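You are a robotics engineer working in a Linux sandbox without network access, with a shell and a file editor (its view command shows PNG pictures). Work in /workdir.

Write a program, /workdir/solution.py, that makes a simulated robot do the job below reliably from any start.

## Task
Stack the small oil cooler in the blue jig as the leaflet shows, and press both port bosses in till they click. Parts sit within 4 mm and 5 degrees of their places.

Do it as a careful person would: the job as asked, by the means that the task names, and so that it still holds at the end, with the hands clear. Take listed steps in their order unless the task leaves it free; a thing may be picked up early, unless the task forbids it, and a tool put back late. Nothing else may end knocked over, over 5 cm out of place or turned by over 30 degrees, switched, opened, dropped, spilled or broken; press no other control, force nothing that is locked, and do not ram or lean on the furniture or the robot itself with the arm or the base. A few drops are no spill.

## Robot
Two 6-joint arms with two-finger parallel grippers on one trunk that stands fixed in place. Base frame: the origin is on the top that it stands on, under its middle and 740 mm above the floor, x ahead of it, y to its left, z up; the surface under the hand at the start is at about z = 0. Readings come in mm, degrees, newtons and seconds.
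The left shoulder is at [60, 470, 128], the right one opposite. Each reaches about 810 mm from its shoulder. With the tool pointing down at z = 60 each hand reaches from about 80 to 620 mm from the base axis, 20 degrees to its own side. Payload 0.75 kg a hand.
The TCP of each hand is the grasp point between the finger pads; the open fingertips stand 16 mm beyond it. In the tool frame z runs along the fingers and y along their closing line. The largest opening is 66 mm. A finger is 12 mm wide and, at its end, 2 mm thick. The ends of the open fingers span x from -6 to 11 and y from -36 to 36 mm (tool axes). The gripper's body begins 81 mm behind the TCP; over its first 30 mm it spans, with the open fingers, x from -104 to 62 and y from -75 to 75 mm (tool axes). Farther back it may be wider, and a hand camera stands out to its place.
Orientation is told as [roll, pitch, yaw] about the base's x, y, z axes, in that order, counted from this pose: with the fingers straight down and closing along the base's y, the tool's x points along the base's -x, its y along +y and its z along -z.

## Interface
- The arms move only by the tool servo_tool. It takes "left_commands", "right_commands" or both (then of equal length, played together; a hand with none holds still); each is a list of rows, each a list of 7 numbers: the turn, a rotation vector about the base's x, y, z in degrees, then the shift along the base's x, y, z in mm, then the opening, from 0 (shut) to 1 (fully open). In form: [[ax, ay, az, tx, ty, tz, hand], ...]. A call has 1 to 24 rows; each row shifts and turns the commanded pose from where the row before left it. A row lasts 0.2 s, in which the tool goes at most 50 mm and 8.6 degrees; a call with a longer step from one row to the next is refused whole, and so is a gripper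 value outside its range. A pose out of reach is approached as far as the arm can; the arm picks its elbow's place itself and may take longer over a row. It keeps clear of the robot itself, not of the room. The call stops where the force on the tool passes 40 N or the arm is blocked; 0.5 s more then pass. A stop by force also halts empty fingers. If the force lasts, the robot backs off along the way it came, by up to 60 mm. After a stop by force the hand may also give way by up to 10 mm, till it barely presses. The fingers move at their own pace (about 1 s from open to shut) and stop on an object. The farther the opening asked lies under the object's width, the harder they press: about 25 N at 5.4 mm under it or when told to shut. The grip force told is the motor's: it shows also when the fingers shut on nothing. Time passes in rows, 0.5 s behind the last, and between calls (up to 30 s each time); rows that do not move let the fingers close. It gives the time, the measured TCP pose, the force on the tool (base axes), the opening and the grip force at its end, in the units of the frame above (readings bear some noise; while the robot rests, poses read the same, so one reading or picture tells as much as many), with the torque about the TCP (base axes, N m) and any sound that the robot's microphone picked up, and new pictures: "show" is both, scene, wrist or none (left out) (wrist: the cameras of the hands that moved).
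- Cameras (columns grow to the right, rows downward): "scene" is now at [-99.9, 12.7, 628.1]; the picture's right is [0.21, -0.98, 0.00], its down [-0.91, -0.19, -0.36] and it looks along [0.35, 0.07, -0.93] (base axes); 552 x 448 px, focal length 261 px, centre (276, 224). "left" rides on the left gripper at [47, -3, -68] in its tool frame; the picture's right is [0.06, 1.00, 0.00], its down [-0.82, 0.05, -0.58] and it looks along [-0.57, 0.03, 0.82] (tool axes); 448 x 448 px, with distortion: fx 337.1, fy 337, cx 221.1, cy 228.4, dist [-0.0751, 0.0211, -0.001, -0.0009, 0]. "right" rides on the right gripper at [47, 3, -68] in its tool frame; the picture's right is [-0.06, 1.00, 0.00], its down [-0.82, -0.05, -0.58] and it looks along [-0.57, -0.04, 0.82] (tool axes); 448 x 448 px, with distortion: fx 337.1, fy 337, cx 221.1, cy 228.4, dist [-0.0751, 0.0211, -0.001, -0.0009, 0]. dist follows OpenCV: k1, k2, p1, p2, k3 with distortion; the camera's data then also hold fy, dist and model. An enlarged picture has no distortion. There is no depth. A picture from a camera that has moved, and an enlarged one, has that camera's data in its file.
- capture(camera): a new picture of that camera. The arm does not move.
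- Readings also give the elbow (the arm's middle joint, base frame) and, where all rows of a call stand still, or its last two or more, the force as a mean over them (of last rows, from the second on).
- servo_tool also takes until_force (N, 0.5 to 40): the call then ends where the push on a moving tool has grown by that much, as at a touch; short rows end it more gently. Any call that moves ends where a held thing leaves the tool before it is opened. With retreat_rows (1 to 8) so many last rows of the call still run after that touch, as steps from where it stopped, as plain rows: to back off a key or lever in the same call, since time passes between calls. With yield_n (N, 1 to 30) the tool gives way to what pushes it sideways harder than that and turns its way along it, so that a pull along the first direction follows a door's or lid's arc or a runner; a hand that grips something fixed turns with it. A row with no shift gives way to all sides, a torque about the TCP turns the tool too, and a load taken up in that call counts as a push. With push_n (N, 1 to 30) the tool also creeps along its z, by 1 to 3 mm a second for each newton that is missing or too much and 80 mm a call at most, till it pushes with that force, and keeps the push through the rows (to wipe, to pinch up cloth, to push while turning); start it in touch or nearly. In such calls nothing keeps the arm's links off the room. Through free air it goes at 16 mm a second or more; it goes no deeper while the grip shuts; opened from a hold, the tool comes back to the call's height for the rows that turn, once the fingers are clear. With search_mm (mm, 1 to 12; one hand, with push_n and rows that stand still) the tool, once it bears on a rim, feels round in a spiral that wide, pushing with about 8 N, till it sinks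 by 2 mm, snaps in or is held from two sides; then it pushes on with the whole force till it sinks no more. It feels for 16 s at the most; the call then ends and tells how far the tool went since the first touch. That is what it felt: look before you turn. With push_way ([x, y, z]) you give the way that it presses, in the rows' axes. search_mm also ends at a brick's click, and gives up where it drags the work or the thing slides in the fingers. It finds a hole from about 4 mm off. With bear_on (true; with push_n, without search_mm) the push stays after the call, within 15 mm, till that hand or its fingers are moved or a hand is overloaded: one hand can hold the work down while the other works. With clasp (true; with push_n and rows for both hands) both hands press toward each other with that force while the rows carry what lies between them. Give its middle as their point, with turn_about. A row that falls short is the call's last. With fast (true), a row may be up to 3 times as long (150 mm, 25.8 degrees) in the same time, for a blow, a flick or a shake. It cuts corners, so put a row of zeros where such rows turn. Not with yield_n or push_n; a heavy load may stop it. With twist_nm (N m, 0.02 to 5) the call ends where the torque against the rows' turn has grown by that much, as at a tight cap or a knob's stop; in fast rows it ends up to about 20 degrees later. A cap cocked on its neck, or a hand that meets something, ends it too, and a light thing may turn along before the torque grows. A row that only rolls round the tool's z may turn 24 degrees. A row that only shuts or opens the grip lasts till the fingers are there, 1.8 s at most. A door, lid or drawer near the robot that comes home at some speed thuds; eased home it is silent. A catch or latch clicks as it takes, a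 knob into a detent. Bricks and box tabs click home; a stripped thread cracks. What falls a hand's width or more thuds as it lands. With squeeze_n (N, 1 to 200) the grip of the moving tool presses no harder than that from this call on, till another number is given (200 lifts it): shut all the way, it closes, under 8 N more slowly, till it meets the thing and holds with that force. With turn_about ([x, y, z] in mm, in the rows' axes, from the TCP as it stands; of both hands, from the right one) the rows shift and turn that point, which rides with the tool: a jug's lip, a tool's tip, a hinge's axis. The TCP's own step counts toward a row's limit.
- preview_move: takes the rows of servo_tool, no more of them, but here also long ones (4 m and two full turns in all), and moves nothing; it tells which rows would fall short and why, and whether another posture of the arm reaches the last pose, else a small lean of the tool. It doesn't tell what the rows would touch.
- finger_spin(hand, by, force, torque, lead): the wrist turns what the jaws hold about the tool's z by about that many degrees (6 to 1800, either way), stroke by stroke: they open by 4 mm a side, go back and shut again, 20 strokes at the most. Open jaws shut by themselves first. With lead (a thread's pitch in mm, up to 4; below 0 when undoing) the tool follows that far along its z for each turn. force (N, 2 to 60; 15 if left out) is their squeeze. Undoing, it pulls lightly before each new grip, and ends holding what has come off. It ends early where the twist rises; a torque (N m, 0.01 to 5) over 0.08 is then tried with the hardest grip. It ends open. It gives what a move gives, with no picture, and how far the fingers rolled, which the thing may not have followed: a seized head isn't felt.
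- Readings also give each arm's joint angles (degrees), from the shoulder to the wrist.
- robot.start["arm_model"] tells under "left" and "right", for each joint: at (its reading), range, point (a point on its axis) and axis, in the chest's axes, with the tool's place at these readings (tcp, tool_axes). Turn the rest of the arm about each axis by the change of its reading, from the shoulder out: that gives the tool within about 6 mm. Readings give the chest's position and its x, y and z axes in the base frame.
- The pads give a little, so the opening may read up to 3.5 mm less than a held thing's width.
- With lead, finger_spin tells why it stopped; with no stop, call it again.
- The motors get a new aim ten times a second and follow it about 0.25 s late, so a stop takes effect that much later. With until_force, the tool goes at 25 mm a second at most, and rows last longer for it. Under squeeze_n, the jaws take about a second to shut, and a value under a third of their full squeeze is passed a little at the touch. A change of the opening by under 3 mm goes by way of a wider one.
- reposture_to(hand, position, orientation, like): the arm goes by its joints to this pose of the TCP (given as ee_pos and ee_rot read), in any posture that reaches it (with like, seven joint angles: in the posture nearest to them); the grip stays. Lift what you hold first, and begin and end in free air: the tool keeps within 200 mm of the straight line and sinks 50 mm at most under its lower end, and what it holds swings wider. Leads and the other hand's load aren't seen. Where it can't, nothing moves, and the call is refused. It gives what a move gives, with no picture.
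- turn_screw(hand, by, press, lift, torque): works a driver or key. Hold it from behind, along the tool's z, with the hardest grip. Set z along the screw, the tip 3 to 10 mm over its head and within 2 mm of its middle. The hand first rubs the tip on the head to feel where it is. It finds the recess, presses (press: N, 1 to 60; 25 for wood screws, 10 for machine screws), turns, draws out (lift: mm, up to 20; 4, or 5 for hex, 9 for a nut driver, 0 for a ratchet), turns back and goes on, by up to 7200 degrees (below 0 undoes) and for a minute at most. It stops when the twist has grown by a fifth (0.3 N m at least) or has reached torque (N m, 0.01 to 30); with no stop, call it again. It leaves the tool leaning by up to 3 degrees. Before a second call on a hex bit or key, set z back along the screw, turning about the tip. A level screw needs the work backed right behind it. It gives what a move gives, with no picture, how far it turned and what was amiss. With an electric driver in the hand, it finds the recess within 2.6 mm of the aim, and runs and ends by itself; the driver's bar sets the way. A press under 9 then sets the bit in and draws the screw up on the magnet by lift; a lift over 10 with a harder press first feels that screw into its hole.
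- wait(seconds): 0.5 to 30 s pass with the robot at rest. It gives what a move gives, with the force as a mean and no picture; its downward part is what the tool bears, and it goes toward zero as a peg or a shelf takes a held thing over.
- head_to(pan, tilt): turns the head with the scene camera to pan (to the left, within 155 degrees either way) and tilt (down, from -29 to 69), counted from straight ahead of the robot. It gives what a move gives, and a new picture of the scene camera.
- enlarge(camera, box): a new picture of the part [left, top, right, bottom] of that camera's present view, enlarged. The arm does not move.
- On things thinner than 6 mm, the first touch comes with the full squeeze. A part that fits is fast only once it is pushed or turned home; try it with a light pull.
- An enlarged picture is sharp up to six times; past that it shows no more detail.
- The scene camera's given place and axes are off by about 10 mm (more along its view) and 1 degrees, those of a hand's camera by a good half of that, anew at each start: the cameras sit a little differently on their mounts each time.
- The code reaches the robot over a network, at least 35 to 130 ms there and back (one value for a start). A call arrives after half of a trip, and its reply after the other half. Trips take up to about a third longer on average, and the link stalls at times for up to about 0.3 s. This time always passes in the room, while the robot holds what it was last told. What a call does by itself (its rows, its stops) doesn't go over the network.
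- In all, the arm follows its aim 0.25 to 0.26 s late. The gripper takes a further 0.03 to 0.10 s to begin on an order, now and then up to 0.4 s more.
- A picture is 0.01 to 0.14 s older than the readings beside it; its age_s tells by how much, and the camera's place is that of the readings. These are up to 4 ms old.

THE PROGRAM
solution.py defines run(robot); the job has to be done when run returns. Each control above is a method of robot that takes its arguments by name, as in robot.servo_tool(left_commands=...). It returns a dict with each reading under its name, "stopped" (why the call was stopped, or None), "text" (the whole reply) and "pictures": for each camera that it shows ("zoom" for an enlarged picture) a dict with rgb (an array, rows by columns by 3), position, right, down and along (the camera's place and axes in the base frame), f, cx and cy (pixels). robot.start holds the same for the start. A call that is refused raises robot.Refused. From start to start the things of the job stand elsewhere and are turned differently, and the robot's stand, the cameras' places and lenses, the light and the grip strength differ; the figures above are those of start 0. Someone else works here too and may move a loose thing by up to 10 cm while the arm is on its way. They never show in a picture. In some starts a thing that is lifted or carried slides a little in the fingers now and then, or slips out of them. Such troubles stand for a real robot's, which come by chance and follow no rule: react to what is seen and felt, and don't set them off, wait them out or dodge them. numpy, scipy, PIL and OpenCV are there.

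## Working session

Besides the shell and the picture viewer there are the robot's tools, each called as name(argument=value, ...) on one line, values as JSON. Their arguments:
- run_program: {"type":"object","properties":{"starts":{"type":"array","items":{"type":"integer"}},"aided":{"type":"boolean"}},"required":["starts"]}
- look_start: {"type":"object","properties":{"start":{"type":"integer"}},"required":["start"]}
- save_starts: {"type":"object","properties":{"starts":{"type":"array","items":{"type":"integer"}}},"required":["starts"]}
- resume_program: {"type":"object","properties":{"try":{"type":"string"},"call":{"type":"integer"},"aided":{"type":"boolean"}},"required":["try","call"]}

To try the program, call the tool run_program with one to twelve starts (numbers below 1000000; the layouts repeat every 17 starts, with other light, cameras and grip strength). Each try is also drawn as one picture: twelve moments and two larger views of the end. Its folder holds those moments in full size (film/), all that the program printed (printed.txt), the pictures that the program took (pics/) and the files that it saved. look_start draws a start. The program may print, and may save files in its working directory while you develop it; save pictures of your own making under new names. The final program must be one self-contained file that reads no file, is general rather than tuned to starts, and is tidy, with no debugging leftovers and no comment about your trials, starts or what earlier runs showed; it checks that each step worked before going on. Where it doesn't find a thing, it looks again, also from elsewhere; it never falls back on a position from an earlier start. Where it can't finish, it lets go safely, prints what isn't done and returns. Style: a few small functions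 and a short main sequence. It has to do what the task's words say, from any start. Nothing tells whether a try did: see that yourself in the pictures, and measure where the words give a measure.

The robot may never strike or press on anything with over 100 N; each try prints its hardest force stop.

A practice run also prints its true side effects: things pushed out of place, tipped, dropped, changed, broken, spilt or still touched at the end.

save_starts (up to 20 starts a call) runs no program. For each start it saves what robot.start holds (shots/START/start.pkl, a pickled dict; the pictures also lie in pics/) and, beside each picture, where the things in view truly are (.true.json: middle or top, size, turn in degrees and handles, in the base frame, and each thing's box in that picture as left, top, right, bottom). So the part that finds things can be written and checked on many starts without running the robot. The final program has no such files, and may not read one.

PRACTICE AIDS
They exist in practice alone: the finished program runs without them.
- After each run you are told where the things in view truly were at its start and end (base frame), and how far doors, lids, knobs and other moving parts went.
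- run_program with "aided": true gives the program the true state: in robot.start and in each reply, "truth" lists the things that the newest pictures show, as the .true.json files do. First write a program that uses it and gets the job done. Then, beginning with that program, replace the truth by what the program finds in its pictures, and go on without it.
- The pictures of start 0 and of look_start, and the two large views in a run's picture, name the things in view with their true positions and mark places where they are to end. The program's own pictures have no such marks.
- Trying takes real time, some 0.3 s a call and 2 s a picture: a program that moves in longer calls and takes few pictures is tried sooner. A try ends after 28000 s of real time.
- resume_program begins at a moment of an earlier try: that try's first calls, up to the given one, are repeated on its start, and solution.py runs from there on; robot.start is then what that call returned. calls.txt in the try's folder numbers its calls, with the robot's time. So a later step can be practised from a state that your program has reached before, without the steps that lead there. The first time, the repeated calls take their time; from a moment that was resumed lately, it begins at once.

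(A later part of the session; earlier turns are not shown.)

```bash
cd /workdir; cat src/c_parts.py src/e_find.py src/g_bench.py
```

```text
# ---------------------------------------------------------------- the parts (origin: middle of the underside, x along the row)

class Shape:
    """A part's length, width and height, its outline, the solids that hide things, and the turns to look for."""

    def __init__(self, size, edges, solids=None, turns=range(0, 180, 3)):
        self.size, self.edges, self.turns = np.array(size, float), np.vstack(edges), turns
        self.solids = solids or [block(HERE, size[0] - 0.4, size[1] - 0.4, 0.2, size[2] - 0.2)]
        self.twins = [self]
        self.corners = cloud((-0.5, -0.25, 0, 0.25, 0.5), (-0.5, 0, 0.5), (0, 0.5, 1)) * size

    def outline(self, eye):
        """The edges to look for from a point nearby, in the part's own axes."""
        return self.edges

    def sharpen(self, m, view):
        """Betters a fitted pose by what the outline does not tell."""
        return m

    def shows(self, m, view, share):
        """Whether the part is there, given the share of its outline that was found."""
        return share > 0.38


class Fin(Shape):
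    """A sheet in sixteen folds; it begins and ends on the side of x that sense names."""

    def __init__(self, sense):
        high, low = np.array([(5 * sense, 18, 80), (-5 * sense, 18, 78.1)])
        cap = [line(a, a * (1, -1, 1), step=2) for a in (high, low)] + [
            line(high * (1, s, 1), low * (1, s, 1), step=1) for s in (-1, 1)]
        super().__init__((10, 36, 80), cap, [block(HERE, 9.6, 35.4, 0.1, 77.9)])
        self.sense = sense

    def outline(self, eye):
        x = 5 * np.sign(eye[0])
        return np.vstack([self.edges] + [line((x, y, 3), (x, y, 77)) for y in (-17.85, 17.85)])

    def sharpen(self, m, view):
        """Swings the strip about its top till its crests lie on the light lines in the picture."""
        side = np.sign(apply(inv(m), view.camera[:3, 3])[0])
        crests = np.arange(5, 71, 5) + 2.5 * (side != self.sense)
        points = cloud([5 * side], range(-12, 13, 4), (crests + [[0], [-2.5], [2.5]]).ravel())
        angles = np.arange(-4, 4, 0.05)
        swung = [m @ pose(5 * side, 0, 78, ry=angle) @ pose(-5 * side, 0, -78) for angle in angles]
        pixels = view.project(np.array([apply(n, points) for n in swung])).astype("f4")
        light = cv2.remap(view.lab[..., 0] + view.lab[..., 2], pixels, None, cv2.INTER_LINEAR)
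        crest, below, above = light.reshape(len(angles), 7, 3, -1).mean(1).transpose(1, 0, 2)
        score = np.tanh((crest - (below + above) / 2) / 20).mean(1)
        return swung[score.argmax()] if score.max() > 0.4 else m

    def shows(self, m, view, share):
        """The folds look mottled from the side, where an empty gap is smooth."""
        side = np.sign(apply(inv(m), view.camera[:3, 3])[1])
        pixels = view.project(apply(m, cloud((-2, 0, 2), [18 * side], np.arange(25, 72, 1.25)))).astype("f4")
        light = cv2.remap(view.lab[..., 0], pixels.reshape(3, -1, 2), None, cv2.INTER_LINEAR)
        return share > 0.82 or np.median(abs(light[:, 2:] - light[:, :-2])) > 5


class Strip(Shape):
    """A tall, thin part with rounded long edges and bevelled ends."""

    def __init__(self, size, edges, radius, bevel):
        length, width, height = size
        super().__init__(size, edges, [block(HERE, length - 0.5, width - 2 * radius - 0.5, 2.5, height - 2.5),
                                       block(HERE, length - 2 * radius - 0.5, width - 0.5, 2.5, height - 2.5)])
        self.radius, self.bevel = radius, bevel

    def outline(self, eye):
        height, middles = self.size[2], np.r_[self.size[:2] / 2 - self.radius, 0]
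        rim = np.vstack([rectangle(0, 0, 0, *self.size[:2], ANY, 2, self.radius), circle(0, 0, 0, self.radius, ANY, 16)[1::2]])
        rim[-8:, :3] += np.sign(rim[-8:, 6:9]) * middles
        facing = np.sum(rim[:, 6:9] * (eye - rim[:, :3]), 1)
        bottom, top, shoulder = rim.copy(), rim.copy(), np.array([0, 0, 2.3 * self.bevel])
        bottom[:, :3] += np.where(facing[:, None] < 0.43 * eye[2], shoulder, -self.bevel * rim[:, 6:9])
        top[:, :3] += (0, 0, height) - np.where(facing[:, None] > 0.43 * (height - eye[2]), shoulder, self.bevel * rim[:, 6:9])
        sides = [line(middle + self.radius * out + (0, 0, 3), middle + self.radius * out + (0, 0, height - 3), out)
                 for middle in cloud((-1, 1), (-1, 1), [0]) * middles
                 for out in unit(np.cross(eye - middle, [(0, 0, 1), (0, 0, -1)])) if (out * middle >= 0).all()]
        return np.vstack([self.edges, bottom[facing > 0], top, *sides])


class Boss(Shape):
    """A thick ring on a short spigot."""

    def __init__(self):
        super().__init__((26.4, 26.4, 24), [circle(0, 0, 24, 12.8, GREY), circle(0, 0, 24, 6.2, DARK, 16)],
                         [block(pose(rz=turn), 23.5, 9.7, SPIGOT + 0.5, 23.4) for turn in range(0, 180, 45)]
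                         + [block(pose(rz=turn), 14.8, 8.5, 0.5, SPIGOT + 1) for turn in range(0, 180, 60)], [0])

    def outline(self, eye):
        shoulder, sides = circle(0, 0, SPIGOT + 0.4, 13.2), unit(np.cross(eye, [(0, 0, 1), (0, 0, -1)]))
        below = eye[2] < 0
        edges = [circle(0, 0, 24, 12.8, n=32), circle(0, 0, 0 if below else 24, 6.2), shoulder[(shoulder[:, 6:9] @ eye > 13) | below]]
        edges += [line(13.2 * out + (0, 0, SPIGOT), 13.2 * out + (0, 0, 24), out) for out in sides]
        if eye[2] < 0.6 * np.hypot(*eye[:2]):
            spigot = circle(0, 0, 0.3, 8.9)
            edges += [line(9.2 * out, 9.2 * out + (0, 0, SPIGOT), out, step=1.5) for out in sides]
            edges += [spigot[(spigot[:, 6:9] @ eye > 0) | below]]
        return np.vstack(edges)


HERE = np.eye(4)
TUBE_SLOTS, PLATE_SLOTS = (-47.5, -28.5, -9.5, 9.5, 28.5, 47.5), (-64.5, 64.5)
FIN_GAPS, PORTS = (-57, -38, -19, 0, 19, 38, 57), (-48, 48)
RACK_TUBES, RACK_PLATES, RACK_FINS = (-75, -45, -15, 15, 45, 75), (-105, 105), (-90, -60, -30, 0, 30, 60, 90)
JIG_FLOOR, RACK_FLOOR, SLOT_DEPTH, HEADER_FLOOR, SPIGOT = 10.0, 6.0, 22.0, 8.0, 6.0
STOPS = [(s * 86.8, 0, 12.5, 40) for s in (-1, 1)] + [(s * 62.5, t * 33.6, 25, 12.5) for s in (-1, 1) for t in (-1, 1)]


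def slots(z, tube, width):
    return ([rectangle(x, 0, z, tube, width, DARK, 4) for x in TUBE_SLOTS]
            + [rectangle(x, 0, z, tube - 4, width, DARK, 4) for x in PLATE_SLOTS])


def crate(length, width, height, cue=ANY):
    return [rectangle(0, 0, height, length, width, cue, 4), rectangle(0, 0, 0, length, width, cue, 6),
            uprights(length, width, 0, height, cue, 6)]


JIG = Shape((240, 120, 24),
            [rectangle(0, 0, 9.5, 239.3, 119.3, GREY, 6), rectangle(0, 0, 1, 239.3, 119.3, DARK, 8),
             rectangle(0, -49, 10.1, 70.5, 12.3, YELLOW)]
            + [rectangle(x, y, z, a, b, DARK, 6) for x, y, a, b in STOPS for z in (10.1, 22.6)],
            [block(HERE, 238.6, 118.6, 1.3, 9)] + [block(pose(x, y), a - 0.3, b - 0.3, 10.2, 22.5) for x, y, a, b in STOPS],
            range(0, 360, 3))
TANK = Shape((160, 54, 30), [rectangle(0, 0, 30, 160, 54, GREY, 4), rectangle(0, 0, 0, 160, 54, ANY, 6),
                             *slots(30, 11.7, 39.5)])
HEADER = Shape((160, 54, 14), [rectangle(0, 0, 14, 160, 54, GREY, 4), rectangle(0, 0, 0, 160, 54, ANY, 6),
                               rectangle(0, 0, 8, 154, 48, LIGHT, 6), *slots(8, 9.4, 37.4)],
               [block(HERE, 159.6, 53.6, 0.2, 7.8)] + [block(pose(0, s * 25.7), 159, 2, 0, 13.7) for s in (-1, 1)]
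               + [block(pose(s * 78.7), 2, 53, 0, 13.7) for s in (-1, 1)])
COVER = Shape((153, 47, 32), [rectangle(0, 0, 31.7, 153, 47, GREY, 4), *crate(153, 47, 31.7)[1:],
                              *[circle(x, 0, 32, 9.6, ANY) for x in PORTS]])
SEATED_COVER = Shape(COVER.size, [line((-74, s * 23.5, 31.7), (74, s * 23.5, 31.7), step=4) for s in (-1, 1)]
                     + [circle(x, 0, 32, 9.6, DARK, 48) for x in PORTS])
BOSS = Boss()
# How a boss can rest, with its ring's middle over the origin: upright, on two rims, on its side, or upside down.
RING = np.array([0, 0, 15.0])
STANCES = UPRIGHT, ON_RIMS, ON_SIDE, UPSIDE_DOWN = [pose(z=z, ry=tilt) @ pose(*-RING)
                                                    for z, tilt in ((15, 0), (16.5, 47), (13.2, 90), (9, 180))]
TUBE = Strip((8, 36, 116), [rectangle(0, y, 116, 4, 6, DARK, 2.5, 0.8) for y in (-11, -3.65, 3.65, 11)], 3, 1)
PLATE = Strip((4, 36, 116), [rectangle(0, 0, 115.3, 4, 36, ANY, 3, 1)], 0.5, 1)
FIN, TURNED_FIN = Fin(1), Fin(-1)
FIN.twins = TURNED_FIN.twins = [FIN, TURNED_FIN]
TUBE_RACK = Shape((250, 70, 26.5), crate(250, 70, 26.5, DARK))
FIN_RACK = Shape((219.5, 69.5, 27), crate(219.5, 69.5, 27, DARK))
STACK = Shape((160, 54, 160), crate(160, 54, 160))
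WALL = Shape((2000, 100, 900), [line((-130, 50, 0), (230, 50, 0), (0, -1, 0), BROWN, 6)])      # its foot on the table
LEAN = pose(rx=-30)
LEAFLET = Shape((426, 160, 261), [moved(pose(y=-80) @ LEAN @ pose(z=151, rx=90), rectangle(0, 0, 0, 426, 302, LIGHT, 6))],
                [block(pose(y=-80) @ LEAN @ pose(y=20.5), 425, 40, 1, 301)], range(-130, -50, 2))


def joined(base, items):
    """A shape with further (shape, pose) standing in it."""
    size = np.r_[base.size[:2], max([base.size[2]] + [m[2, 3] + shape.size[2] for shape, m in items])]
    return Shape(size, [base.edges] + [moved(m, shape.edges) for shape, m in items],
                 base.solids + [s @ inv(m) for shape, m in items for s in shape.solids], base.turns)


def stock(shape, places, z=RACK_FLOOR):
    return [(shape, pose(x, 0, z)) for x in places]


# ---------------------------------------------------------------- finding things

def level(m, z=0.0):
    return pose(m[0, 3], m[1, 3], z, rz=yaw_of(m))


def locate(shape, guess, views, span, turn, solids=(), spread=(3, 1, 1), cell=1.5, count=2, lifts=(0,)):
    """The best fit (share, pose) of a shape within span (mm) and turn (degrees) of a guess."""
    z = shape.edges[:, 2].mean()
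    reach = np.hypot(*abs(shape.edges[:, :2]).max(0))
    step = min(8, 1.5 * cell / reach / DEG)
    turns = step * np.arange(-round(turn / step), round(turn / step) + 1) if len(shape.turns) > 1 else [0]
    fits = []
    for lift in lifts:
        start = pose(z=lift) @ guess
        plan = Plan(views, start[:2, 3], span + reach + np.ptp(shape.edges[:, 2]) + 5, start[2, 3] + z, cell, solids)
        fits += plan.search(shape.edges, start, span, turns, shape.solids, count, 6)

    def worth(found):
        return found[0] - 0.006 * max(0, np.linalg.norm((found[1] - guess)[:2, 3]) - 25)

    return max((refine(shape.edges, start, views, solids, shape.solids, (9, 9, *spread, 4), blur=1.6 * cell)[1::-1]
                for _, start in sorted(fits, key=worth, reverse=True)[:count + 1]), key=worth)


def scan(shape, views, solids):
    """The likeliest places (share, pose) of a shape anywhere on the table."""
    low = shape.edges[shape.edges[:, 2] < 40]
    reach, found, starts = np.hypot(*shape.size[:2]) / 2, [], []
    for middle in itertools.product((300, 560) if shape is LEAFLET else (40, 300), (-390, -130, 130, 390)):
        plan = Plan(views, middle, 160 + reach, low[:, 2].mean(), 3 if reach > 50 else 1.5, solids)
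        found += plan.search(low, pose(*middle), 135, shape.turns, shape.solids, 3, 25)
    for _, m in sorted(found, key=lambda fit: -fit[0]):
        if all(np.linalg.norm(m[:3, 3] - other[:3, 3]) > 22 for other in starts):
            starts.append(m)
    fits = [locate(shape, m, views, 22, 4, solids, (8, 1.5, 1.5), count=1) for m in starts[:7]]
    seen = [len(views[-1].sight(moved(m, shape.edges), solids)[0]) / len(shape.edges) for _, m in fits]
    return [(share * min(1, part / 0.4), m) for (share, m), part in zip(fits, seen)]


def is_tipped(m):
    return m[2, 2] < 0.9


def thinned(edges, flat):
    """Leaves out the samples that crowd on others where they show."""
    kept = []
    for i, point in enumerate(flat):
        if (np.linalg.norm(flat[kept] - point, axis=1) > 1.6).all():
            kept.append(i)
    return edges[kept]


def locate_boss(view, middle, stance, solids, turns=(0,)):
    """The best fit (share, level pose under it) of a boss in a stance, within 35 mm of a point."""
    plan, own = Plan([view], middle, 70, 14, 1.0, solids), [s @ inv(stance) for s in BOSS.solids]

    def outline(m):
        edges = moved(stance, BOSS.outline(apply(inv(m @ stance), plan.eye)))
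        edges = edges[~hidden(edges[:, :3], apply(inv(m), plan.eye), own)]
        return thinned(edges, plan.onto(apply(m, edges[:, :3])))

    def weight(m):
        """Less for a boss that is partly hidden, or that is no greyer than what is around it."""
        inside, around = apply(m @ stance, RING + cloud(*[(-5, 0, 5)] * 3)), apply(m, circle(0, 0, 14, 26)[:, :3])
        seen = len(view.sight(moved(m, outline(m)), solids)[0]) / len(outline(m))
        return seen * (1 if view.tint(inside) < 0.7 * view.tint(around) else 0.6)

    starts = [start for m in (pose(*middle[:2], rz=turn) for turn in turns)
              for start in plan.search(outline(m), m, 35, [0], own, 1 if len(turns) > 1 else 8, 6)]
    starts = sorted(starts, key=lambda start: -start[0] * weight(start[1]))[:4]
    fits = [refine(outline(m), m, [view], solids, own, (4, 4, 6, 1, 1, 8)) for _, m in starts]
    return max(((share * weight(m), m) for m, share, _ in fits), key=lambda found: found[0])


def overlap(shape, m, other, n):
    """Whether the middle strip of one footprint runs into another footprint."""
    strip = np.outer(np.linspace(-0.4, 0.4, 9), (shape.size[0], 0, 0))
    return (abs(apply(inv(level(n)) @ level(m), strip)[:, :2]) < other.size[:2] / 2).all(1).any()


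# ---------------------------------------------------------------- the bench as the head camera sees it

BASES = np.array([(60, -470), (60, 470)])
FEET = [block(pose(*base), a, a, 0, z) for base in BASES for a, z in ((190, 12), (130, 160))]
ROBOT = FEET + [block(HERE, 60, 60, 0, 900), block(HERE, 105, 105, 0, 30)]


class Thing:
    """A part with its last known pose; one that stands in a rack or in the jig keeps its pose within that."""

    def __init__(self, name, shape, local=None, rack=None):
        self.name, self.shape, self.local, self.rack = name, shape, local, rack
        self.home = rack, local     # where it was taken from
        self.spot = np.zeros(3)     # where it was last
        self.tried = []             # the ways of taking it that have not got it anywhere

    @property
    def pose(self):
        return self.rack.pose @ self.local if self.rack else self.local

    def lay(self, m, rack=None):
        self.local, self.rack = inv(rack.pose) @ m if rack else m, rack
        self.spot = self.spot if m is None else m[:3, 3]

    def solids(self):
        return [s @ inv(self.pose) for s in self.shape.solids]

    def outline(self, view):
        return moved(self.pose, self.shape.outline(apply(inv(self.pose), view.camera[:3, 3])))


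class Bench:
    def __init__(self, robot):
        self.robot, self.levelling = robot, HERE
        self.jig, self.leaflet = Thing("jig", JIG), Thing("leaflet", LEAFLET)
        self.wall = Thing("wall", WALL, pose(330, BASES[0, 1] - 150))       # taken to be close by till it is seen
        self.tank, self.header, self.cover = Thing("lower tank", TANK), Thing("header plate", HEADER), Thing("upper tank", COVER)
        self.bosses = [Thing(f"boss {i}", BOSS) for i in (1, 2)]
        self.racks = [Thing("tube rack", TUBE_RACK), Thing("fin rack", FIN_RACK)]
        self.tubes, self.plates, self.fins = (
            [Thing(f"{name} {i + 1}", shape, pose(x, 0, RACK_FLOOR), rack) for i, x in enumerate(places)]
            for name, shape, places, rack in (("tube", TUBE, RACK_TUBES, self.racks[0]),
                                              ("side plate", PLATE, RACK_PLATES, self.racks[0]),
                                              ("fin strip", FIN, RACK_FINS, self.racks[1])))
        self.loose = [self.tank, self.header, self.cover, *self.bosses]
        self.things = [self.jig, self.wall, self.leaflet, *self.loose, *self.racks, *self.tubes, *self.plates, *self.fins]
        self.whole = None

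    def known(self, but=()):
        """The things that stand at a known place, without some and what stands in those."""
        return [t for t in self.things if (t.rack or t).local is not None and t not in but and t.rack not in but]

    def solids(self, *but):
        return [s for t in self.known(but) for s in t.solids()]

    def group(self, thing):
        """A thing and what stands in it."""
        return [thing] + [t for t in self.things if t.rack is thing]

    def outline(self, thing):
        """The shape of a thing together with what stands in it."""
        items = [(t.shape, t.local) for t in self.group(thing)[1:]]
        return joined(thing.shape, items) if items else thing.shape

    def fit_group(self, thing, view, solids, about, spread):
        """Fits a thing with all in it, as moving with the pose about; gives what fit gives."""
        group = self.group(thing)
        edges = moved(inv(about), np.vstack([t.outline(view) for t in group]))
        return fit(edges, about, view, solids + self.solids(thing), [s @ about for t in group for s in t.solids()], spread)

    def levelled(self, picture):
        view = View(picture)
        view.camera = self.levelling @ view.camera
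        return view

    def zoom(self, points):
        return self.levelled(self.robot.enlarge(camera="scene", box=self.whole.box(points))["pictures"]["zoom"])

    def zoom_on(self, shape, m, margin=15):
        return self.zoom(apply(m, shape.corners + margin * np.sign(shape.corners - (0, 0, 1))))

    def overview(self):
        self.whole = self.levelled(self.robot.head_to(pan=0, tilt=69)["pictures"]["scene"])
        return [self.zoom(cloud((-110, 440), ys, [20])) for ys in ((-20, 490), (-490, 20))] + [self.whole]

    def find(self, things, views, solids=()):
        """Looks for the things all over the table; the best fits take their places first. Gives those not found."""
        shapes, solids = {thing: self.outline(thing) for thing in things}, [*solids, *FEET, *self.solids(*things)]
        fits, eye = {shape: scan(shape, views, solids) for shape in set(shapes.values())}, views[0].camera[:3, 3]
        for thing in things:
            thing.lay(None)
        for share, m, thing in sorted([(*fit, t) for t in things for fit in fits[shapes[t]]],
                                      key=lambda fit: (-fit[0], np.linalg.norm(fit[1][:3, 3] - fit[2].spot))):
            if thing.local is None and share > (0.45 if thing in self.racks else 0.68) and not any(
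                    overlap(thing.shape, m, t.shape, t.pose) or overlap(t.shape, t.pose, thing.shape, m)
                    for t in self.known([self.leaflet, self.wall])):
                thing.lay(on_table(m, thing.shape.edges[:, 2].mean(), eye))
        return [thing for thing in things if thing.local is None]

    def find_stance(self, boss, view, solids=()):
        """Finds how a boss rests where it has been seen, or else anywhere around where it was last."""
        shifts = [0] if boss.local is not None else cloud((-70, 0, 70), (-70, 0, 70), [0])
        solids = [*solids, *FEET, *self.solids(boss)]
        fits = [(*locate_boss(view, boss.spot + shift, stance, solids, range(0, 360, 12 if abs(stance[2, 2]) < 0.9 else 360)), stance)
                for shift in shifts for stance in STANCES]
        note('stances', np.round(np.reshape([f[0] for f in fits], (-1, 4)).max(0) * 100))
        share, m, stance = max(fits, key=lambda fit: fit[0])
        if share > 0.56:
            boss.lay(on_table(m, 14, view.camera[:3, 3]) @ stance)

    def shows(self, thing):
        """Whether the head camera sees a part where it is taken to be; gives the pose that it sees, or None."""
        shape, m = thing.shape, thing.pose
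        view = self.zoom_on(shape, m)
        seen, share, _ = fit(shape.outline(apply(inv(m), view.camera[:3, 3])), m, view, self.solids(thing), shape.solids,
                             (2.5, 2.5, 0.5, 0.5, 1, 1))
        return seen if shape.shows(m, view, share) else None

    def find_wall(self, view):
        """The wall on the right stands where the table ends."""
        (score, m), = Plan([view], (330, -720), 330, 0, 3).search(WALL.edges, pose(330, -770), (3, 170), range(-6, 7), count=1)
        if score > 0.25:
            self.wall.lay(m)

    def survey(self):
        """Finds the jig, levels the camera by it, and finds all else; gives what is missing."""
        views = self.overview()
        share, m = max(scan(JIG, views, []), key=lambda fit: fit[0])
        if share < 0.6:
            raise Trouble("the jig is nowhere to be seen")
        close = self.zoom(apply(m, JIG.corners * 1.1))
        m = refine(JIG.edges, m, [close], own=JIG.solids, spread=(20, 20, 20, 1, 1, 5), prior=level(m, m[2, 3]))[0]
        change = level(m) @ inv(m)
        self.levelling = change @ self.levelling
        for view in views:
            view.camera = change @ view.camera
        self.jig.lay(level(m))
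        self.find_wall(self.whole)
        return [thing for group in ([self.leaflet], self.loose, self.racks) for thing in self.find(group, views)]


def on_table(m, z, eye):
    """Slides a fitted pose along the line of sight to its point at height z, down onto the table."""
    point = apply(m, (0, 0, z))
    return pose(*(eye + (point - eye) * (z - eye[2]) / (point[2] - eye[2]))[:2], rz=yaw_of(m))
```

```bash
cd /workdir; cat src/h_plan.py src/x_dbg.py src/x_exp.py; cat tmp/fs.py
```

```text
# ---------------------------------------------------------------- choosing grasps and routes

# Where the pads may take each part, (along its length, height); the first is the best.
GRIPS = {TANK: [(0, 17), (-22, 17), (22, 17)], HEADER: [(0, 9), (-22, 9), (22, 9)], COVER: [(0, 18), (-18, 18), (18, 18)],
         BOSS: [(0, 17)], TUBE: [(0, 76), (0, 91), (0, 106)], PLATE: [(0, 76), (0, 91), (0, 106)], FIN: [(0, 73)],
         TURNED_FIN: [(0, 73)]}
PITCHES, LEANS = (0, 10, 20, 30, 40, -10, -20), (0, -5, 5)
TIPPED_PITCHES = -115, -90, -70, -55, -40, -35, -20, 20, 35, 45, 50, 55, 70, 90, 115
MARGINS = (14, 0), (7, 60), (2, 120)       # room to the edge of the arm's reach, and what it costs to have no more
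UPPER_ARM = 300.0

# A part, the hand and the grasp for it, the hand's pitch and its lean as it grips, the part's turn in its seat,
# and a height from which it can come down there.
Way = namedtuple("Way", "thing hand grasp pitch lean turn height")
# One way to hold a part at a place: the part's turn, the hand's lean, and the postures above the place and at it.
Station = namedtuple("Station", "cost turn lean high low")


def clearance(points, obstacles):
    planes = np.array(obstacles)
    return (planes[..., :3] @ points.T + planes[..., 3:]).max(1).min()


def leeway(hand, joints):
    """Degrees to the nearest joint limit; a stretched elbow, a straight wrist and the wall count as limits."""
    heading, lean = np.sign(hand.axes[0, 2]) * joints[0], joints[1]
    top = apply(pose(*hand.points[1], rz=heading) @ pose(ry=lean), [(0, 0, UPPER_ARM)])
    return min((joints - hand.limits[0]).min(), (hand.limits[1] - joints).min(), joints[2] - 32, joints[4] - 15,
               (clearance(top, hand.wall.solids()) - 22) / 4)


def posture(hand, tool):
    """The joint angles for a pose, or None where it is not well in reach."""
    try:
        joints = hand.joints_for(tool)
    except Trouble:
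        return None
    return joints if leeway(hand, joints) > 6 else None


def sweep(stops, step):
    """Postures at even steps from the first of some through the others."""
    return [q for a, b in zip(stops, stops[1:])
            for q in np.linspace(a, b, int(abs((b - a) / (1, 1, 1.3, 1.8, 1.8, 1.8)).max() / step) + 2)[1:]]


def robot_allows(hand, aims):
    """Asks the robot whether it would go through these read poses without meeting itself."""
    rows = [hand.row(offset(a, b)) for a, b in zip([hand.aim] + aims, aims)]
    return "would fall short" not in hand.robot.preview_move(**{hand.side + "_commands": rows})["text"]


def back_off(hand):
    """Steps up and away from the edge of what the robot allows."""
    for shift in sorted(cloud(range(-30, 31, 15), range(-30, 31, 15), [25]), key=np.linalg.norm):
        aim = pose(*shift) @ hand.aim
        if robot_allows(hand, [aim] + [pose(*around) @ aim for around in cloud(*[(-11, 11)] * 3)]):
            hand.play([aim])
            return


def above(hand, joints):
    """A posture higher up, and farther from the shoulder if it has to be; as a list of one or none."""
    tool = hand.tool_at(joints)
    outward = unit((tool[:3, 3] - hand.points[0]) * (1, 1, 0))
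    found = [posture(hand, pose(*shift * outward[:2], 80) @ tool) for shift in (0, 40, 80, -40)]
    return [q for q in found if q is not None][:1]


def folded(joints):
    """The posture, on the same heading, in which the arm swings over the work and past the trunk."""
    return np.array([joints[0], -11, 93, 0, 96, joints[5]])


def routes(bench, hand, start, goal):
    """Ways from one posture to another, those first that keep arm, hand and load clear of everything."""
    middles = [], [folded(start)], [folded(goal)], [folded((start + goal) / 2)], [folded(start), folded(goal)]
    vias = [sum(parts, []) for parts in itertools.product(([], above(hand, start)), middles, ([], above(hand, goal)))]
    points, obstacles = hand.outside(), ROBOT + bench.solids()

    def cost(stops):
        track = sweep(stops, 3)
        room = np.array([min(clearance(apply(hand.tool_at(q), points), obstacles), 3 * leeway(hand, q)) for q in track])
        return 0.15 * len(track) + 2 * (14 - room.min()).clip(0) + 0.1 * (30 - room).clip(0).sum()

    return sorted([[start, *via, goal] for via in vias], key=cost)


def travel(bench, hand, tool):
    """Takes the hand through free air to a pose."""
    hand.parked = False
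    for stops in routes(bench, hand, hand.joints, hand.joints_for(tool)):
        track = sweep(stops, 4.0)
        if robot_allows(hand, [hand.forward(q)[0] for q in track[::-1][::len(track) // 20 + 1][::-1]]):
            return hand.follow([hand.joints + 0.4 * (track[0] - hand.joints)] + track)
    raise Trouble(f"the {hand.side} arm has no way there")


def opening_for(shape):
    return min(FULL_GAP, shape.size[1] + 18)


def lift_for(thing):
    """How far a part is lifted before it is carried off."""
    return 139.0 if thing.rack else 65.0


def blindness(hand, shape, place, grasp, edges, solids):
    """From 0 to 1, how little of some edges the hand's camera sees past a part that it holds at a place."""
    own = [s @ inv(place @ grasp) for s in finger_solids(shape.size[1])] + [s @ inv(place) for s in shape.solids]
    return max(0, 1 - len(hand.lens_at(place @ grasp).sight(edges, own + solids)[0]) / 100)


def stations(hand, shape, place, grasp, rise, obstacles, leans=(0,), slant=False):
    """The stations for a part in a grasp at a place, the best first."""
    found, fingers = [], finger_points(opening_for(shape))
    for turn, lean in itertools.product(range(0, 360, 20 if shape is BOSS else 180), leans):
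        tool = place @ pose(rz=turn) @ grasp @ leaning(lean)
        body = min(clearance(apply(tool, BODY), obstacles), clearance(apply(tool, BODY), ROBOT) + 7,
                   apply(tool, BODY)[:, 2].min() - 8)
        tips = clearance(apply(tool, fingers), ROBOT + obstacles)
        low = posture(hand, tool) if body > 7 and tips > 2 and apply(tool, fingers)[:, 2].min() > 0 else None
        high = posture(hand, backed(tool, rise, slant)) if low is not None else None
        if high is not None:
            tight = max(0, 20 - min(leeway(hand, low), leeway(hand, high))) + max(0, low[2] - 145)
            cost = max(0, 25 - body) + 2 * max(0, 12 - tips) + tight + abs(low[5]) / 30 + 3 * abs(lean)
            found.append(Station(cost, turn, lean, high, low))
    return sorted(found)


def leaning(angle):
    """A sideways lean of the tool about its pads; a part that is gripped so straightens up between them."""
    return pose(*PAD, rx=angle) @ pose(*-PAD)


def reachable(hand, high, low, margin):
    """Whether the robot would take the hand to a station, with some margin to all sides."""
    shifts = margin * np.array([(1, 0), (0, 1), (-1, 0), (0, -1)])
    around = [posture(hand, pose(*shift, -margin / 3) @ hand.tool_at(low)) for shift in shifts]
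    if any(q is None for q in around):
        return False
    aims = [hand.forward(q)[0] for q in sweep([hand.joints, folded(hand.joints), folded(high), high], 30)[-16:]]
    return robot_allows(hand, aims + [pose(*shift) @ aims[-1] for shift in shifts] + [hand.forward(q)[0] for q in around])


def choose(bench, hands, things, seat, entry):
    """Picks one of some like parts, and the hand and the grasp by which it gets to a seat; None if there is no way.

    A seat with no entry is a spot on the table, for which awkward grasps will do as well.
    """
    shape, near = things[0].shape, [t for t in bench.group(bench.jig) if t not in things]
    height = max([t.pose[2, 3] + t.shape.size[2] for t in near] + [seat[2, 3]]) + 18
    grips, pitches, leans = GRIPS[shape], PITCHES, LEANS
    if not entry:
        grips = grips + [(x, grips[0][1]) for x in (-42, 42, -62, 62) if shape is not BOSS]
        height, pitches, leans = seat[2, 3] + lift_for(things[0]), pitches + (50, -30), leans + (-12, 12)
        pitches = TIPPED_PITCHES if is_tipped(things[0].pose) else pitches
    flip = pose(*RING, ry=180) @ pose(*-RING) if things[0].pose[2, 2] < -0.9 else HERE
    marks, solids, ways = moved(bench.jig.pose, bench.outline(bench.jig).edges), bench.solids(*things), []
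    for hand, pitch, (rank, (x, z)) in itertools.product(hands, pitches, enumerate(grips)):
        grasp = flip @ pose(x, 0, z, ry=-pitch) @ DOWN @ pose(*-PAD)
        hand.work_at(bench.jig)
        ends = stations(hand, shape, seat, grasp, height - seat[2, 3], solids)
        if entry:
            ends = sorted(end._replace(cost=end.cost + 45 * blindness(
                hand, shape, seat @ pose(z=entry + 4, rz=end.turn), grasp, marks, solids)) for end in ends)
        for thing in things if ends else []:
            hand.work_at(thing.rack or thing)
            starts = stations(hand, shape, thing.pose, grasp, lift_for(thing), bench.solids(thing), leans, not thing.rack)
            failures = sum((way.hand is hand) * (0.5 + (way.pitch == pitch)) for way in thing.tried)
            cost = abs(pitch - 4) * 0.6 + 4 * rank + 5 * hand.parked + 5 * failures ** 2
            ways += [(cost + a.cost + b.cost + risk, margin, a, b, Way(thing, hand, grasp, pitch, a.lean, b.turn, height))
                     for a in starts[:8] for b in ends[:4] for margin, risk in MARGINS]
    verdicts = {}
    for _, margin, start, end, way in sorted(ways, key=lambda way: way[0]):
        for station in end, start:
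            if (id(station), margin) not in verdicts:
                verdicts[id(station), margin] = reachable(way.hand, station.high, station.low, margin)
            if not verdicts[id(station), margin]:
                break
        else:
            way.thing.local = way.thing.local @ pose(rz=start.turn)
            return way
    return None

# ---- development only
import sys,os,pickle,time,traceback,io; sys.path.insert(0,'/workdir')
from explib import Log
np.set_printoptions(precision=1,suppress=True,linewidth=200)
_log=open('log.txt','w'); _n=[0]; _rb=[None]
def note(*a):
    print(len(_rb[0].log)-1 if _rb[0] else '',*a,file=_log,flush=True)
def dbg(hand,tag,want=None):
    r=hand.reply; s=hand.side
    note(tag,'t',r['time'],'gap',hand.gap,'F',r[s+'_wrist_force'],*(() if want is None else ('err',twist(inv(want)@hand.load))),'fix',hand.shift,hand.bias[3:],hand.sounds)
os.makedirs('fits',exist_ok=True); os.makedirs('state',exist_ok=True)
_refine,_locate,_scan,_fit=refine,locate,scan,fit; _depth=[0]
def _save(kind,edges,guess,m,share,views,solids,own,extra,sd=''):
    _n[0]+=1; v=views[0]; who=sys._getframe(2).f_code.co_name
    note(f'  fit{_n[0]:03d}',who,round(share,2),twist(inv(guess)@m),sd)
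    pickle.dump(dict(kind=kind,who=who,edges=np.float32(edges),guess=guess,m=m,share=share,solids=np.float32(solids),own=own,extra=extra,png=cv2.imencode('.jpg',v.rgb,[cv2.IMWRITE_JPEG_QUALITY,98,cv2.IMWRITE_JPEG_SAMPLING_FACTOR,cv2.IMWRITE_JPEG_SAMPLING_FACTOR_444])[1],camera=v.camera,focal=v.focal,centre=v.centre,dist=v.dist),open(f'fits/{_n[0]:03d}.pkl','wb'))
def refine(edges,guess,views,solids=(),own=(),*a,**k):
    r=_refine(edges,guess,views,solids,own,*a,**k)
    if not _depth[0] and sys._getframe(1).f_code.co_name not in('<listcomp>','<genexpr>','find_fingers','locate_boss'): _save('refine',edges,guess,r[0],r[1],views,solids,own,(a,k))
    return r
def fit(edges,guess,view,solids,own,spread):
    _depth[0]+=1; r=_fit(edges,guess,view,solids,own,spread); _depth[0]-=1
    if not _depth[0]: _save('fit',edges,guess,r[0],r[1],[view],solids,own,spread,np.sqrt(np.diag(r[2])))
    return r
def locate(shape,guess,views,span,turn,solids=(),*a,**k):
    _depth[0]+=1; r=_locate(shape,guess,views,span,turn,solids,*a,**k); _depth[0]-=1
    if not _depth[0]: _save('locate',shape.edges,guess,r[1],r[0],views,solids,shape.solids,(span,turn,a,k))
    return r
def scan(*a,**k):
    _depth[0]+=1; r=_scan(*a,**k); _depth[0]-=1; note('scan',a[0].size,[round(float(s),2) for s in np.sort([s for s,m in r])[::-1][:3]]); return r
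def _named(): return {k:v for k,v in globals().items() if isinstance(v,Shape) or k in('Bench','Hand','Thing','View','Way')}
class _P(pickle.Pickler):
    def persistent_id(s,o):
        if o is _rb[0]: return 'robot'
        if isinstance(o,(Shape,type)):
            for k,v in s.names.items():
                if v is o: return k
class _U(pickle.Unpickler):
    def persistent_load(s,k): return _rb[0] if k=='robot' else globals()[k]
def checkpoint(bench,hands,tag):
    bench.whole.lab=bench.whole.slopes=None
    p=_P(open(f'state/{tag}.pkl','wb')); p.names=_named(); p.dump((bench,hands)); note('checkpoint',tag)
def restore(run,tag): return _U(open(f'/workdir/runs/{run}/state/{tag}.pkl','rb')).load()
_run=run
def run(robot):
    _rb[0]=rb=Log(robot); rb.note=note; t=time.process_time()
    try: _run(rb)
    except Exception: note(traceback.format_exc()); print(traceback.format_exc()[-300:])
    note('cpu',round(time.process_time()-t)); rb.save()

def assemble(bench, hands):
    persist(bench, hands, get_bearings)
    persist(bench, hands, fit_in, Step([bench.header], bench.jig, pose(z=JIG_FLOOR), 14))
    persist(bench, hands, fit_in, Step([bench.cover], bench.header, pose(z=HEADER_FLOOR), 6))
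    bench.cover.shape = SEATED_COVER
    for i, x in enumerate(PORTS):
        step = Step(bench.bosses, bench.cover, pose(x, 0, 32 - SPIGOT), SPIGOT)
        checkpoint(bench, hands, i)
        if i == 1 and not any(is_tipped(t.pose) for t in step.things):
            boss = [t for t in step.things if t.rack is not bench.jig][0]
            def flip(bench, hands):
                global TIPPED_PITCHES, PITCHES
                keep = TIPPED_PITCHES, PITCHES
                TIPPED_PITCHES = PITCHES = -135, -130, -125, -115, 135, 140, 145, -45, -40, -35, 45, 50, 55
                try:
                    down = lambda: choose(bench, hands, [boss], pose(*boss.pose[:2, 3]) @ UPSIDE_DOWN, 0)
                    if abs(boss.pose[2, 2]) > 0.5:
                        note('== FLIP1', move_aside(bench, hands, boss, down, [pose(rz=turn) @ ON_SIDE for turn in range(0, 360, 45)]))
                    note('== FLIP2', move_aside(bench, hands, boss, lambda: True, [UPSIDE_DOWN]))
                finally: TIPPED_PITCHES, PITCHES = keep
            try: persist(bench, hands, flip)
            except Trouble as e: note('!! trouble', e)
            persist(bench, hands, recover)
        persist(bench, hands, fit_in, step)
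    note('ALL DONE')
import glob,re,sys,collections,numpy as np
np.set_printoptions(precision=1,suppress=True,linewidth=200)
def vec(l,k): return np.array([float(x) for x in re.search(k+r' \[([^\]]*)\]',l).group(1).replace(',',' ').split()])
R=[]
for d in sorted(sum([glob.glob(f'runs/{a}_start*') for a in sys.argv[1:]],[])):
    cur=None; n=0
    for l in open(d+'/log.txt'):
        w=l.split()
        if len(w)<3: continue
        if w[1]=='==':
            cur=None
            if w[2]=='fin': cur=dict(run=d[5:],gap=n,hand=w[5][0],pitch=int(float(w[6])),tries=[],k=w[0]); R.append(cur)
        elif cur and w[1]=='first': cur['tries'].append([])
        elif cur and w[1]=='lowered' and cur['tries']: cur['tries'][-1].append((float(w[2]),vec(l,'err'),vec(l,'F')))
        elif cur and 'placed' in w: n+=1; cur['seen']=vec(l,'placed 1')
G=collections.defaultdict(list)
for r in R: G[('L' if r['gap']==0 else 'R' if r['gap']==6 else 'mid',r['hand'],r['pitch'])].append(r)
for k in sorted(G):
    rs=G[k]; T=[t for r in rs for t in r['tries'] if t]
    mouth=sum(t[-1][0]==80 for t in T); mid=[t[-1][1][2] for t in T if t[-1][0]==20]; low=np.array([t[-1][1] for t in T if t[-1][0]==-2])
    print(k,'n',len(rs),'tries',len(T),'mouth',mouth,'mid',np.round(mid),'end z',np.sort(low[:,2])[::-1][:7],'med',np.median(low[:,2]).round(1),'|x|',np.median(abs(low[:,0])).round(1))
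```

```bash
cd /workdir; sed -i "s/n+=1; cur\['seen'\]=vec(l,'placed 1')/n+=1/" tmp/fs.py; python3 tmp/fs.py 028 033 036; ls runs/036_start38 runs/036_start38/film
```

```text
('L', 'l', 30) n 2 tries 2 mouth 0 mid [] end z [-1.4 -1.5] med -1.4 |x| 0.6
('L', 'r', -20) n 2 tries 2 mouth 0 mid [] end z [ 1.5 -1.2] med 0.2 |x| 3.0
('L', 'r', -10) n 8 tries 32 mouth 22 mid [] end z [10.8  1.3  1.3  0.1 -0.1 -0.4 -0.5] med -0.1 |x| 1.3
('L', 'r', 0) n 2 tries 5 mouth 2 mid [] end z [15.6  1.4  0.9] med 1.4 |x| 0.6
('L', 'r', 10) n 7 tries 9 mouth 2 mid [] end z [ 0.6  0.6  0.4  0.3  0.2  0.  -0.2] med 0.3 |x| 0.7
('L', 'r', 20) n 3 tries 8 mouth 0 mid [46.] end z [15.9 13.2 11.9 11.   5.8  1.5  0.9] med 11.0 |x| 4.7
('R', 'r', 0) n 19 tries 23 mouth 4 mid [] end z [ 7.4  1.1  0.9  0.3  0.3  0.2 -0.1] med -0.2 |x| 1.0
('R', 'r', 10) n 1 tries 1 mouth 0 mid [] end z [7.6] med 7.6 |x| 3.4
('R', 'r', 20) n 1 tries 1 mouth 0 mid [] end z [-0.2] med -0.2 |x| 0.1
('R', 'r', 30) n 1 tries 2 mouth 1 mid [] end z [-0.] med 0.0 |x| 1.6
('mid', 'r', -20) n 2 tries 2 mouth 0 mid [] end z [ 3.6 -0.5] med 1.6 |x| 1.8
('mid', 'r', 0) n 58 tries 66 mouth 8 mid [] end z [2.8 2.  1.9 1.6 1.6 1.4 1.4] med 0.3 |x| 0.6
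('mid', 'r', 10) n 46 tries 51 mouth 5 mid [] end z [2.7 1.8 1.5 1.4 1.3 1.3 1.3] med 0.9 |x| 0.6
('mid', 'r', 20) n 4 tries 5 mouth 1 mid [] end z [1.2 1.1 1.  0. ] med 1.0 |x| 0.7
runs/036_start38:
calls.txt
film
film.png
fits
log.pkl
log.txt
pics
printed.txt
solution.py
state

runs/036_start38/film:
00_0s.png
01_61s.png
02_100s.png
03_164s.png
04_237s.png
05_364s.png
06_499s.png
07_724s.png
08_851s.png
09_1040s.png
10_1202s.png
11_1344s.png
```

```bash
cd /workdir; awk '/== fin strip/{c++} c>=1' runs/036_start42/log.txt | grep -v '  fit' | head -70 | cut -c1-200
```

```text
342 == fin strip 7 right -10.0 [ 0.  0. 73.] 0 0 151.99999999999997
355 gripped t 530.9 gap 34.7 F [-2.9, -3.0, 0.0] fix [ 3.7  2.7 -1.7] [-1.7  0.8  4.9] 
356 lifted t 533.9 gap 34.7 F [0.8, -0.8, 0.4] fix [ 3.7  2.7 -1.7] [-1.7  0.8  4.9] 
360 over t 543.0 gap 34.7 F [-2.4, -8.5, -5.6] err [ 1.2  2.2 -0.4  1.6 -1.6 -0.4] fix [ 1.2  2.7 -3.2] [-1.9  0.7  4.8] 
367 first t 548.9 gap 34.7 F [3.0, 10.0, 3.7] err [ 0.9  1.   1.7  0.6 -2.3  0.1] fix [ 0.8  3.7 -3.5] [-2.2  0.8  4.7] 
370 hover t 551.9 gap 34.7 F [1.4, 4.5, 1.2] err [ 1.6  1.4  0.2  0.7  0.2 -0.5] fix [ 0.9  1.3 -4.1] [-2.1  0.4  4.8] 
376 hover t 557.4 gap 34.7 F [-0.3, -2.0, -1.7] err [-0.7  0.8  1.2  0.5 -0.1  0.1] fix [ 1.   2.8 -3.6] [-2.1  0.6  4.8] 
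377 lowered 80 t 560.1 gap 34.7 F [-0.5, -2.2, 6.0] err [-3.4  0.6 93.7  0.5  2.  -0.1] fix [ 1.   2.8 -3.6] [-2.1  0.6  4.8] 
380 first t 561.9 gap 34.7 F [0.9, 3.0, 1.3] err [-2.6  1.7  0.7  0.6  0.  -0.1] fix [ 0.9  4.3 -2.9] [-2.2  0.8  4.7] 
384 hover t 566.1 gap 34.7 F [0.2, 0.3, -0.2] err [-0.   0.4 -0.8  0.2  0.1  0.2] fix [ 0.9  4.6 -2.7] [-2.2  0.9  4.7] 
385 lowered 80 t 568.9 gap 34.7 F [0.3, 5.1, 9.0] err [-2.5  0.2 94.1  0.5  2.   0.1] fix [ 0.9  4.6 -2.7] [-2.2  0.9  4.7] 
388 first t 570.7 gap 34.7 F [0.5, -0.8, 0.0] err [-0.2  0.6 -0.6  0.2 -0.  -0. ] fix [ 0.9  4.7 -3. ] [-2.2  0.9  4.8] 
391 hover t 573.4 gap 34.7 F [0.8, 1.7, -0.3] err [ 0.1  0.4 -0.4  0.3  0.2  0.3] fix [ 0.7  4.3 -3.1] [-2.3  0.8  4.8] 
392 lowered 80 t 576.1 gap 34.7 F [-0.7, -0.7, 3.4] err [-1.8  0.3 93.3  0.4  1.7 -0. ] fix [ 0.7  4.3 -3.1] [-2.3  0.8  4.8] 
395 first t 577.9 gap 34.7 F [-0.5, 1.6, 1.0] err [ 0.9  0.4  0.6  0.   0.4 -0.1] fix [ 1.1  1.1 -4.2] [-2.1  0.3  4.9] 
400 hover t 583.5 gap 34.7 F [-1.6, -4.9, -3.7] err [ 0.8 -0.5  1.3  0.   0.   0. ] fix [ 1.4  0.9 -4.3] [-2.   0.3  4.9] 
401 lowered 80 t 586.3 gap 34.7 F [-0.2, -0.7, 4.6] err [-1.4 -0.6 92.9  0.3  1.8  0.1] fix [ 1.4  0.9 -4.3] [-2.   0.3  4.9] 
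404 first t 588.1 gap 34.7 F [0.9, 1.6, 1.6] err [-1.7  0.   2.3  0.1 -0.1  0.3] fix [ 0.9  4.6 -2.9] [-2.2  0.8  4.7] 
408 hover t 592.5 gap 34.7 F [-1.4, -3.2, -2.6] err [ 0.3 -0.4 -0.3  0.2 -0.1 -0.1] fix [ 0.9  4.7 -2.8] [-2.2  0.9  4.7] 
409 lowered 80 t 595.2 gap 34.7 F [-2.0, -5.2, -0.3] err [-0.1  0.6 93.3  0.4  1.4 -0.2] fix [ 0.9  4.7 -2.8] [-2.2  0.9  4.7] 
412 first t 597.0 gap 34.7 F [0.1, -1.1, -0.5] err [ 1.4  0.9  0.7  0.1  0.1 -0.3] fix [ 1.2  2.9 -3.5] [-2.1  0.6  4.7] 
416 hover t 601.2 gap 34.7 F [-0.7, 2.3, 1.0] err [-0.4 -0.3  0.5 -0.1  0.1  0.1] fix [ 1.1  3.9 -3.1] [-2.2  0.7  4.8] 
417 lowered 80 t 603.9 gap 34.7 F [1.3, 2.5, 7.2] err [-1.7  0.  93.   0.5  1.7  0.1] fix [ 1.1  3.9 -3.1] [-2.2  0.7  4.8] 
420 first t 605.7 gap 34.7 F [-1.7, -2.3, -1.2] err [ 1.4 -1.2 -0.9 -0.2 -0.3 -0. ] fix [ 0.9  3.  -3.3] [-2.2  0.7  4.8] 
425 hover t 611.2 gap 34.7 F [-1.0, -0.3, -2.5] err [ 1.6 -0.5 -0.3 -0.2 -1.2  0.1] fix [ 0.9  4.  -2.9] [-2.2  0.8  4.7] 
429 hover t 614.5 gap 34.7 F [0.3, 2.6, -0.4] err [-1.3  0.2 -0.2  0.4  0.9  0.2] fix [ 0.8  4.4 -2.7] [-2.3  0.8  4.8] 
437 hover t 622.8 gap 34.7 F [0.7, -1.4, -0.5] err [ 0.6 -0.1  0.8 -0.  -0.8  0. ] fix [ 0.9  4.  -2.9] [-2.2  0.7  4.8] 
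438 lowered 80 t 625.5 gap 34.7 F [0.1, 0.7, 5.7] err [-3.2  0.7 93.   0.4  2.   0.1] fix [ 0.9  4.  -2.9] [-2.2  0.7  4.8] 
441 first t 627.3 gap 34.7 F [-1.7, -7.5, -3.0] err [-2.2  1.   3.8  0.3  1.2  0.2] fix [ 1.3  5.  -2.5] [-2.2  0.9  4.9] 
447 hover t 634.5 gap 34.7 F [0.9, -0.5, -0.7] err [ 1.8 -0.9 -0.8 -0.2 -0.9  0. ] fix [ 1.1  5.3 -2.5] [-2.3  1.   4.8] 
451 hover t 637.4 gap 34.7 F [0.2, 1.9, 1.1] err [ 0.5 -0.6 -0.3 -0.1 -0.4  0. ] fix [ 1.1  4.2 -2.7] [-2.2  0.8  4.8] 
452 lowered 80 t 640.1 gap 34.7 F [0.5, 1.5, 4.6] err [-2.5  1.2 92.7  0.3  1.7 -0.3] fix [ 1.1  4.2 -2.7] [-2.2  0.8  4.8] 
455 first t 641.9 gap 34.7 F [-1.3, -5.8, -2.2] err [-0.4  1.6  1.3  0.3 -0.  -0.2] fix [ 1.3  4.9 -2.5] [-2.2  0.9  4.9] 
459 hover t 645.8 gap 34.7 F [1.2, 5.1, 1.3] err [-0.1 -0.4  0.   0.1 -0.1  0.2] fix [ 1.2  5.4 -2.6] [-2.2  1.   4.8] 
460 lowered 80 t 648.5 gap 34.7 F [0.6, 3.3, 7.4] err [-1.7 -0.9 92.7  0.1  1.7  0. ] fix [ 1.2  5.4 -2.6] [-2.2  1.   4.8] 
463 first t 650.3 gap 34.7 F [-1.3, -7.4, -4.4] err [-0.3  0.5  0.4  0.1  1.1  0.1] fix [ 0.6  4.8 -2.7] [-2.3  0.8  4.7] 
468 hover t 655.8 gap 34.7 F [0.0, -0.1, -0.3] err [ 2.5 -0.8  0.4 -0.3 -0.9 -0.3] fix [ 0.9  3.1 -3.1] [-2.1  0.7  4.7] 
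471 hover t 657.3 gap 34.7 F [-0.6, -0.4, -0.3] err [-2.   1.1  1.7  0.2  0.5 -0.1] fix [ 1.   3.8 -2.8] [-2.2  0.7  4.9] 
474 hover t 659.0 gap 34.7 F [-0.5, -1.4, -1.3] err [-0.3 -0.6 -0.7 -0.3 -0.2  0. ] fix [ 0.9  4.7 -2.4] [-2.3  0.9  4.8] 
475 lowered 80 t 661.7 gap 34.7 F [1.9, 3.7, 7.0] err [-2.6  0.6 92.4  0.7  1.8 -0. ] fix [ 0.9  4.7 -2.4] [-2.3  0.9  4.8] 
478 first t 663.5 gap 34.7 F [0.6, 0.7, 1.6] err [-0.7  0.3  3.6  0.1 -0.5  0. ] fix [ 0.6  4.7 -2.6] [-2.3  0.8  4.8] 
485 hover t 671.7 gap 34.7 F [-0.2, 0.3, 0.7] err [-0.8 -0.6 -0.3 -0.1  1.1 -0. ] fix [ 0.4  4.6 -2.7] [-2.3  0.8  4.8] 
488 hover t 673.4 gap 34.7 F [-0.4, -0.9, -0.1] err [ 2.   0.8 -1.2 -0.1 -1.3  0. ] fix [ 0.6  5.3 -2.3] [-2.3  0.9  4.7] 
496 hover t 681.6 gap 34.7 F [-0.8, -4.5, -2.1] err [ 1.2  0.7  0.3  0.1 -0.3 -0.4] fix [ 1.1  4.8 -2.4] [-2.3  0.8  5. ] 
501 hover t 685.9 gap 34.7 F [0.2, -0.3, -2.0] err [-2.6  0.1  1.1  0.1  0.9  0.1] fix [ 1.4  6.4 -2. ] [-2.4  1.1  5.1] 
502 lowered 80 t 688.6 gap 34.7 F [1.0, -3.2, 2.5] err [-1.8  0.1 93.1  0.5  1.7 -0.1] fix [ 1.4  6.4 -2. ] [-2.4  1.1  5.1] 
505 first t 690.4 gap 34.7 F [-0.1, -2.3, -0.5] err [ 0.3 -1.9 -1.3 -0.2 -0.8  0.6] fix [ 1.1  5.7 -2.4] [-2.3  1.   4.7] 
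510 hover t 695.8 gap 34.7 F [2.1, 2.7, 1.2] err [-0.7 -0.7 -0.6 -0.1  1.   0.1] fix [ 0.9  5.2 -2.3] [-2.2  0.9  4.7] 
514 hover t 698.8 gap 34.7 F [-0.4, -1.9, -1.5] err [ 2.4 -0.1  0.8 -0.1 -0.6  0.1] fix [ 0.8  3.1 -3.2] [-2.2  0.7  4.7] 
519 hover t 703.3 gap 34.7 F [0.3, 2.9, 0.5] err [-0.2  0.1  0.8 -0.  -0.  -0.2] fix [ 1.1  3.1 -3.3] [-2.2  0.6  4.8] 
520 lowered 80 t 706.0 gap 34.7 F [0.0, -1.7, 4.0] err [-0.8 -0.2 92.2  0.4  1.7 -0.1] fix [ 1.1  3.1 -3.3] [-2.2  0.6  4.8] 
520 !! trouble the fin strip 7 does not go in
524 over t 716.6 gap 34.7 F [-0.7, 0.0, -0.4] err [ 3.4 -0.5 -1.1  0.1  0.2  0. ] fix [ 3.7  2.7 -1.7] [-1.7  0.8  4.9] 
528 first t 719.3 gap 34.7 F [0.0, 0.5, -1.1] err [-1.   0.5  2.1 -0.5 -0.7  0.2] fix [ 3.8  1.9 -1.8] [-1.7  0.6  4.9] 
531 hover t 721.7 gap 34.7 F [0.4, 1.2, 0.9] err [ 0.2  0.3  0.6 -0.2 -0.3 -0.2] fix [ 3.6  1.5 -1.5] [-1.6  0.6  4.9] 
532 lowered 7.0 t 723.9 gap 34.9 F [1.8, 5.2, 16.8] err [ 3.5 -3.4 18.2 -0.9 -1.   0.3] fix [ 3.6  1.5 -1.5] [-1.6  0.6  4.9] 
535 first t 725.7 gap 34.9 F [0.3, -0.8, -1.5] err [-2.1 -0.   0.6  0.6  1.6 -0. ] fix [ 3.9  3.  -2.1] [-1.8  0.9  4.8] 
539 hover t 729.3 gap 34.9 F [-0.7, -0.9, -0.1] err [-0.9  0.8  0.3  0.6  0.6 -0.2] fix [ 3.7  1.8 -1.8] [-1.6  0.6  4.9] 
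540 lowered 7.0 t 731.9 gap 35.4 F [3.7, 5.3, 15.6] err [ 3.3 -1.4 14.7 -0.7 -0.8  0.5] fix [ 3.7  1.8 -1.8] [-1.6  0.6  4.9] 
541 lowered -2 t 733.8 gap 35.4 F [0.4, 4.0, 18.3] err [ 7.1 -2.  10.8 -1.  -1.9  0.4] fix [ 3.7  1.8 -1.8] [-1.6  0.6  4.9] 
544 first t 735.8 gap 35.1 F [1.6, 1.4, -0.7] err [-15.3   0.6   8.3  -0.2  12.6  -1.8] fix [ 3.8  2.5 -2.1] [-1.7  0.7  4.8] 
547 hover t 739.2 gap 35.1 F [2.6, 3.9, 0.5] err [-0.9  0.2  1.1  0.2  0.1  0.1] fix [ 3.6  2.3 -1.9] [-1.7  0.8  4.9] 
548 lowered 7.0 t 741.8 gap 35.3 F [-1.4, -2.1, -1.7] err [-0.8  1.7  6.7  0.3  0.1 -0.1] fix [ 3.6  2.3 -1.9] [-1.7  0.8  4.9] 
549 lowered -2 t 743.8 gap 35.3 F [-1.7, -1.2, 3.8] err [-0.8  1.3 -0.4  0.2  0.2 -0. ] fix [ 3.6  2.3 -1.9] [-1.7  0.8  4.9] 
556 scan [26.4 26.4 24. ] [0.94, 0.93, 0.43]
556 scan [153.  47.  32.] [0.89, 0.72, 0.69]
556 scan [160.  54.  14.] [0.9, 0.89, 0.76]
557 stances [87. 73. 46. 50.]
558 stances [86. 65. 53. 50.]
558 recovered [array([ 168. , -254.9,  121.8]), array([  35.6, -205.3,   91.5]), array([ 58. , 125.6,  -0. ]), array([159.5, 302.4,  -0.3])]
```

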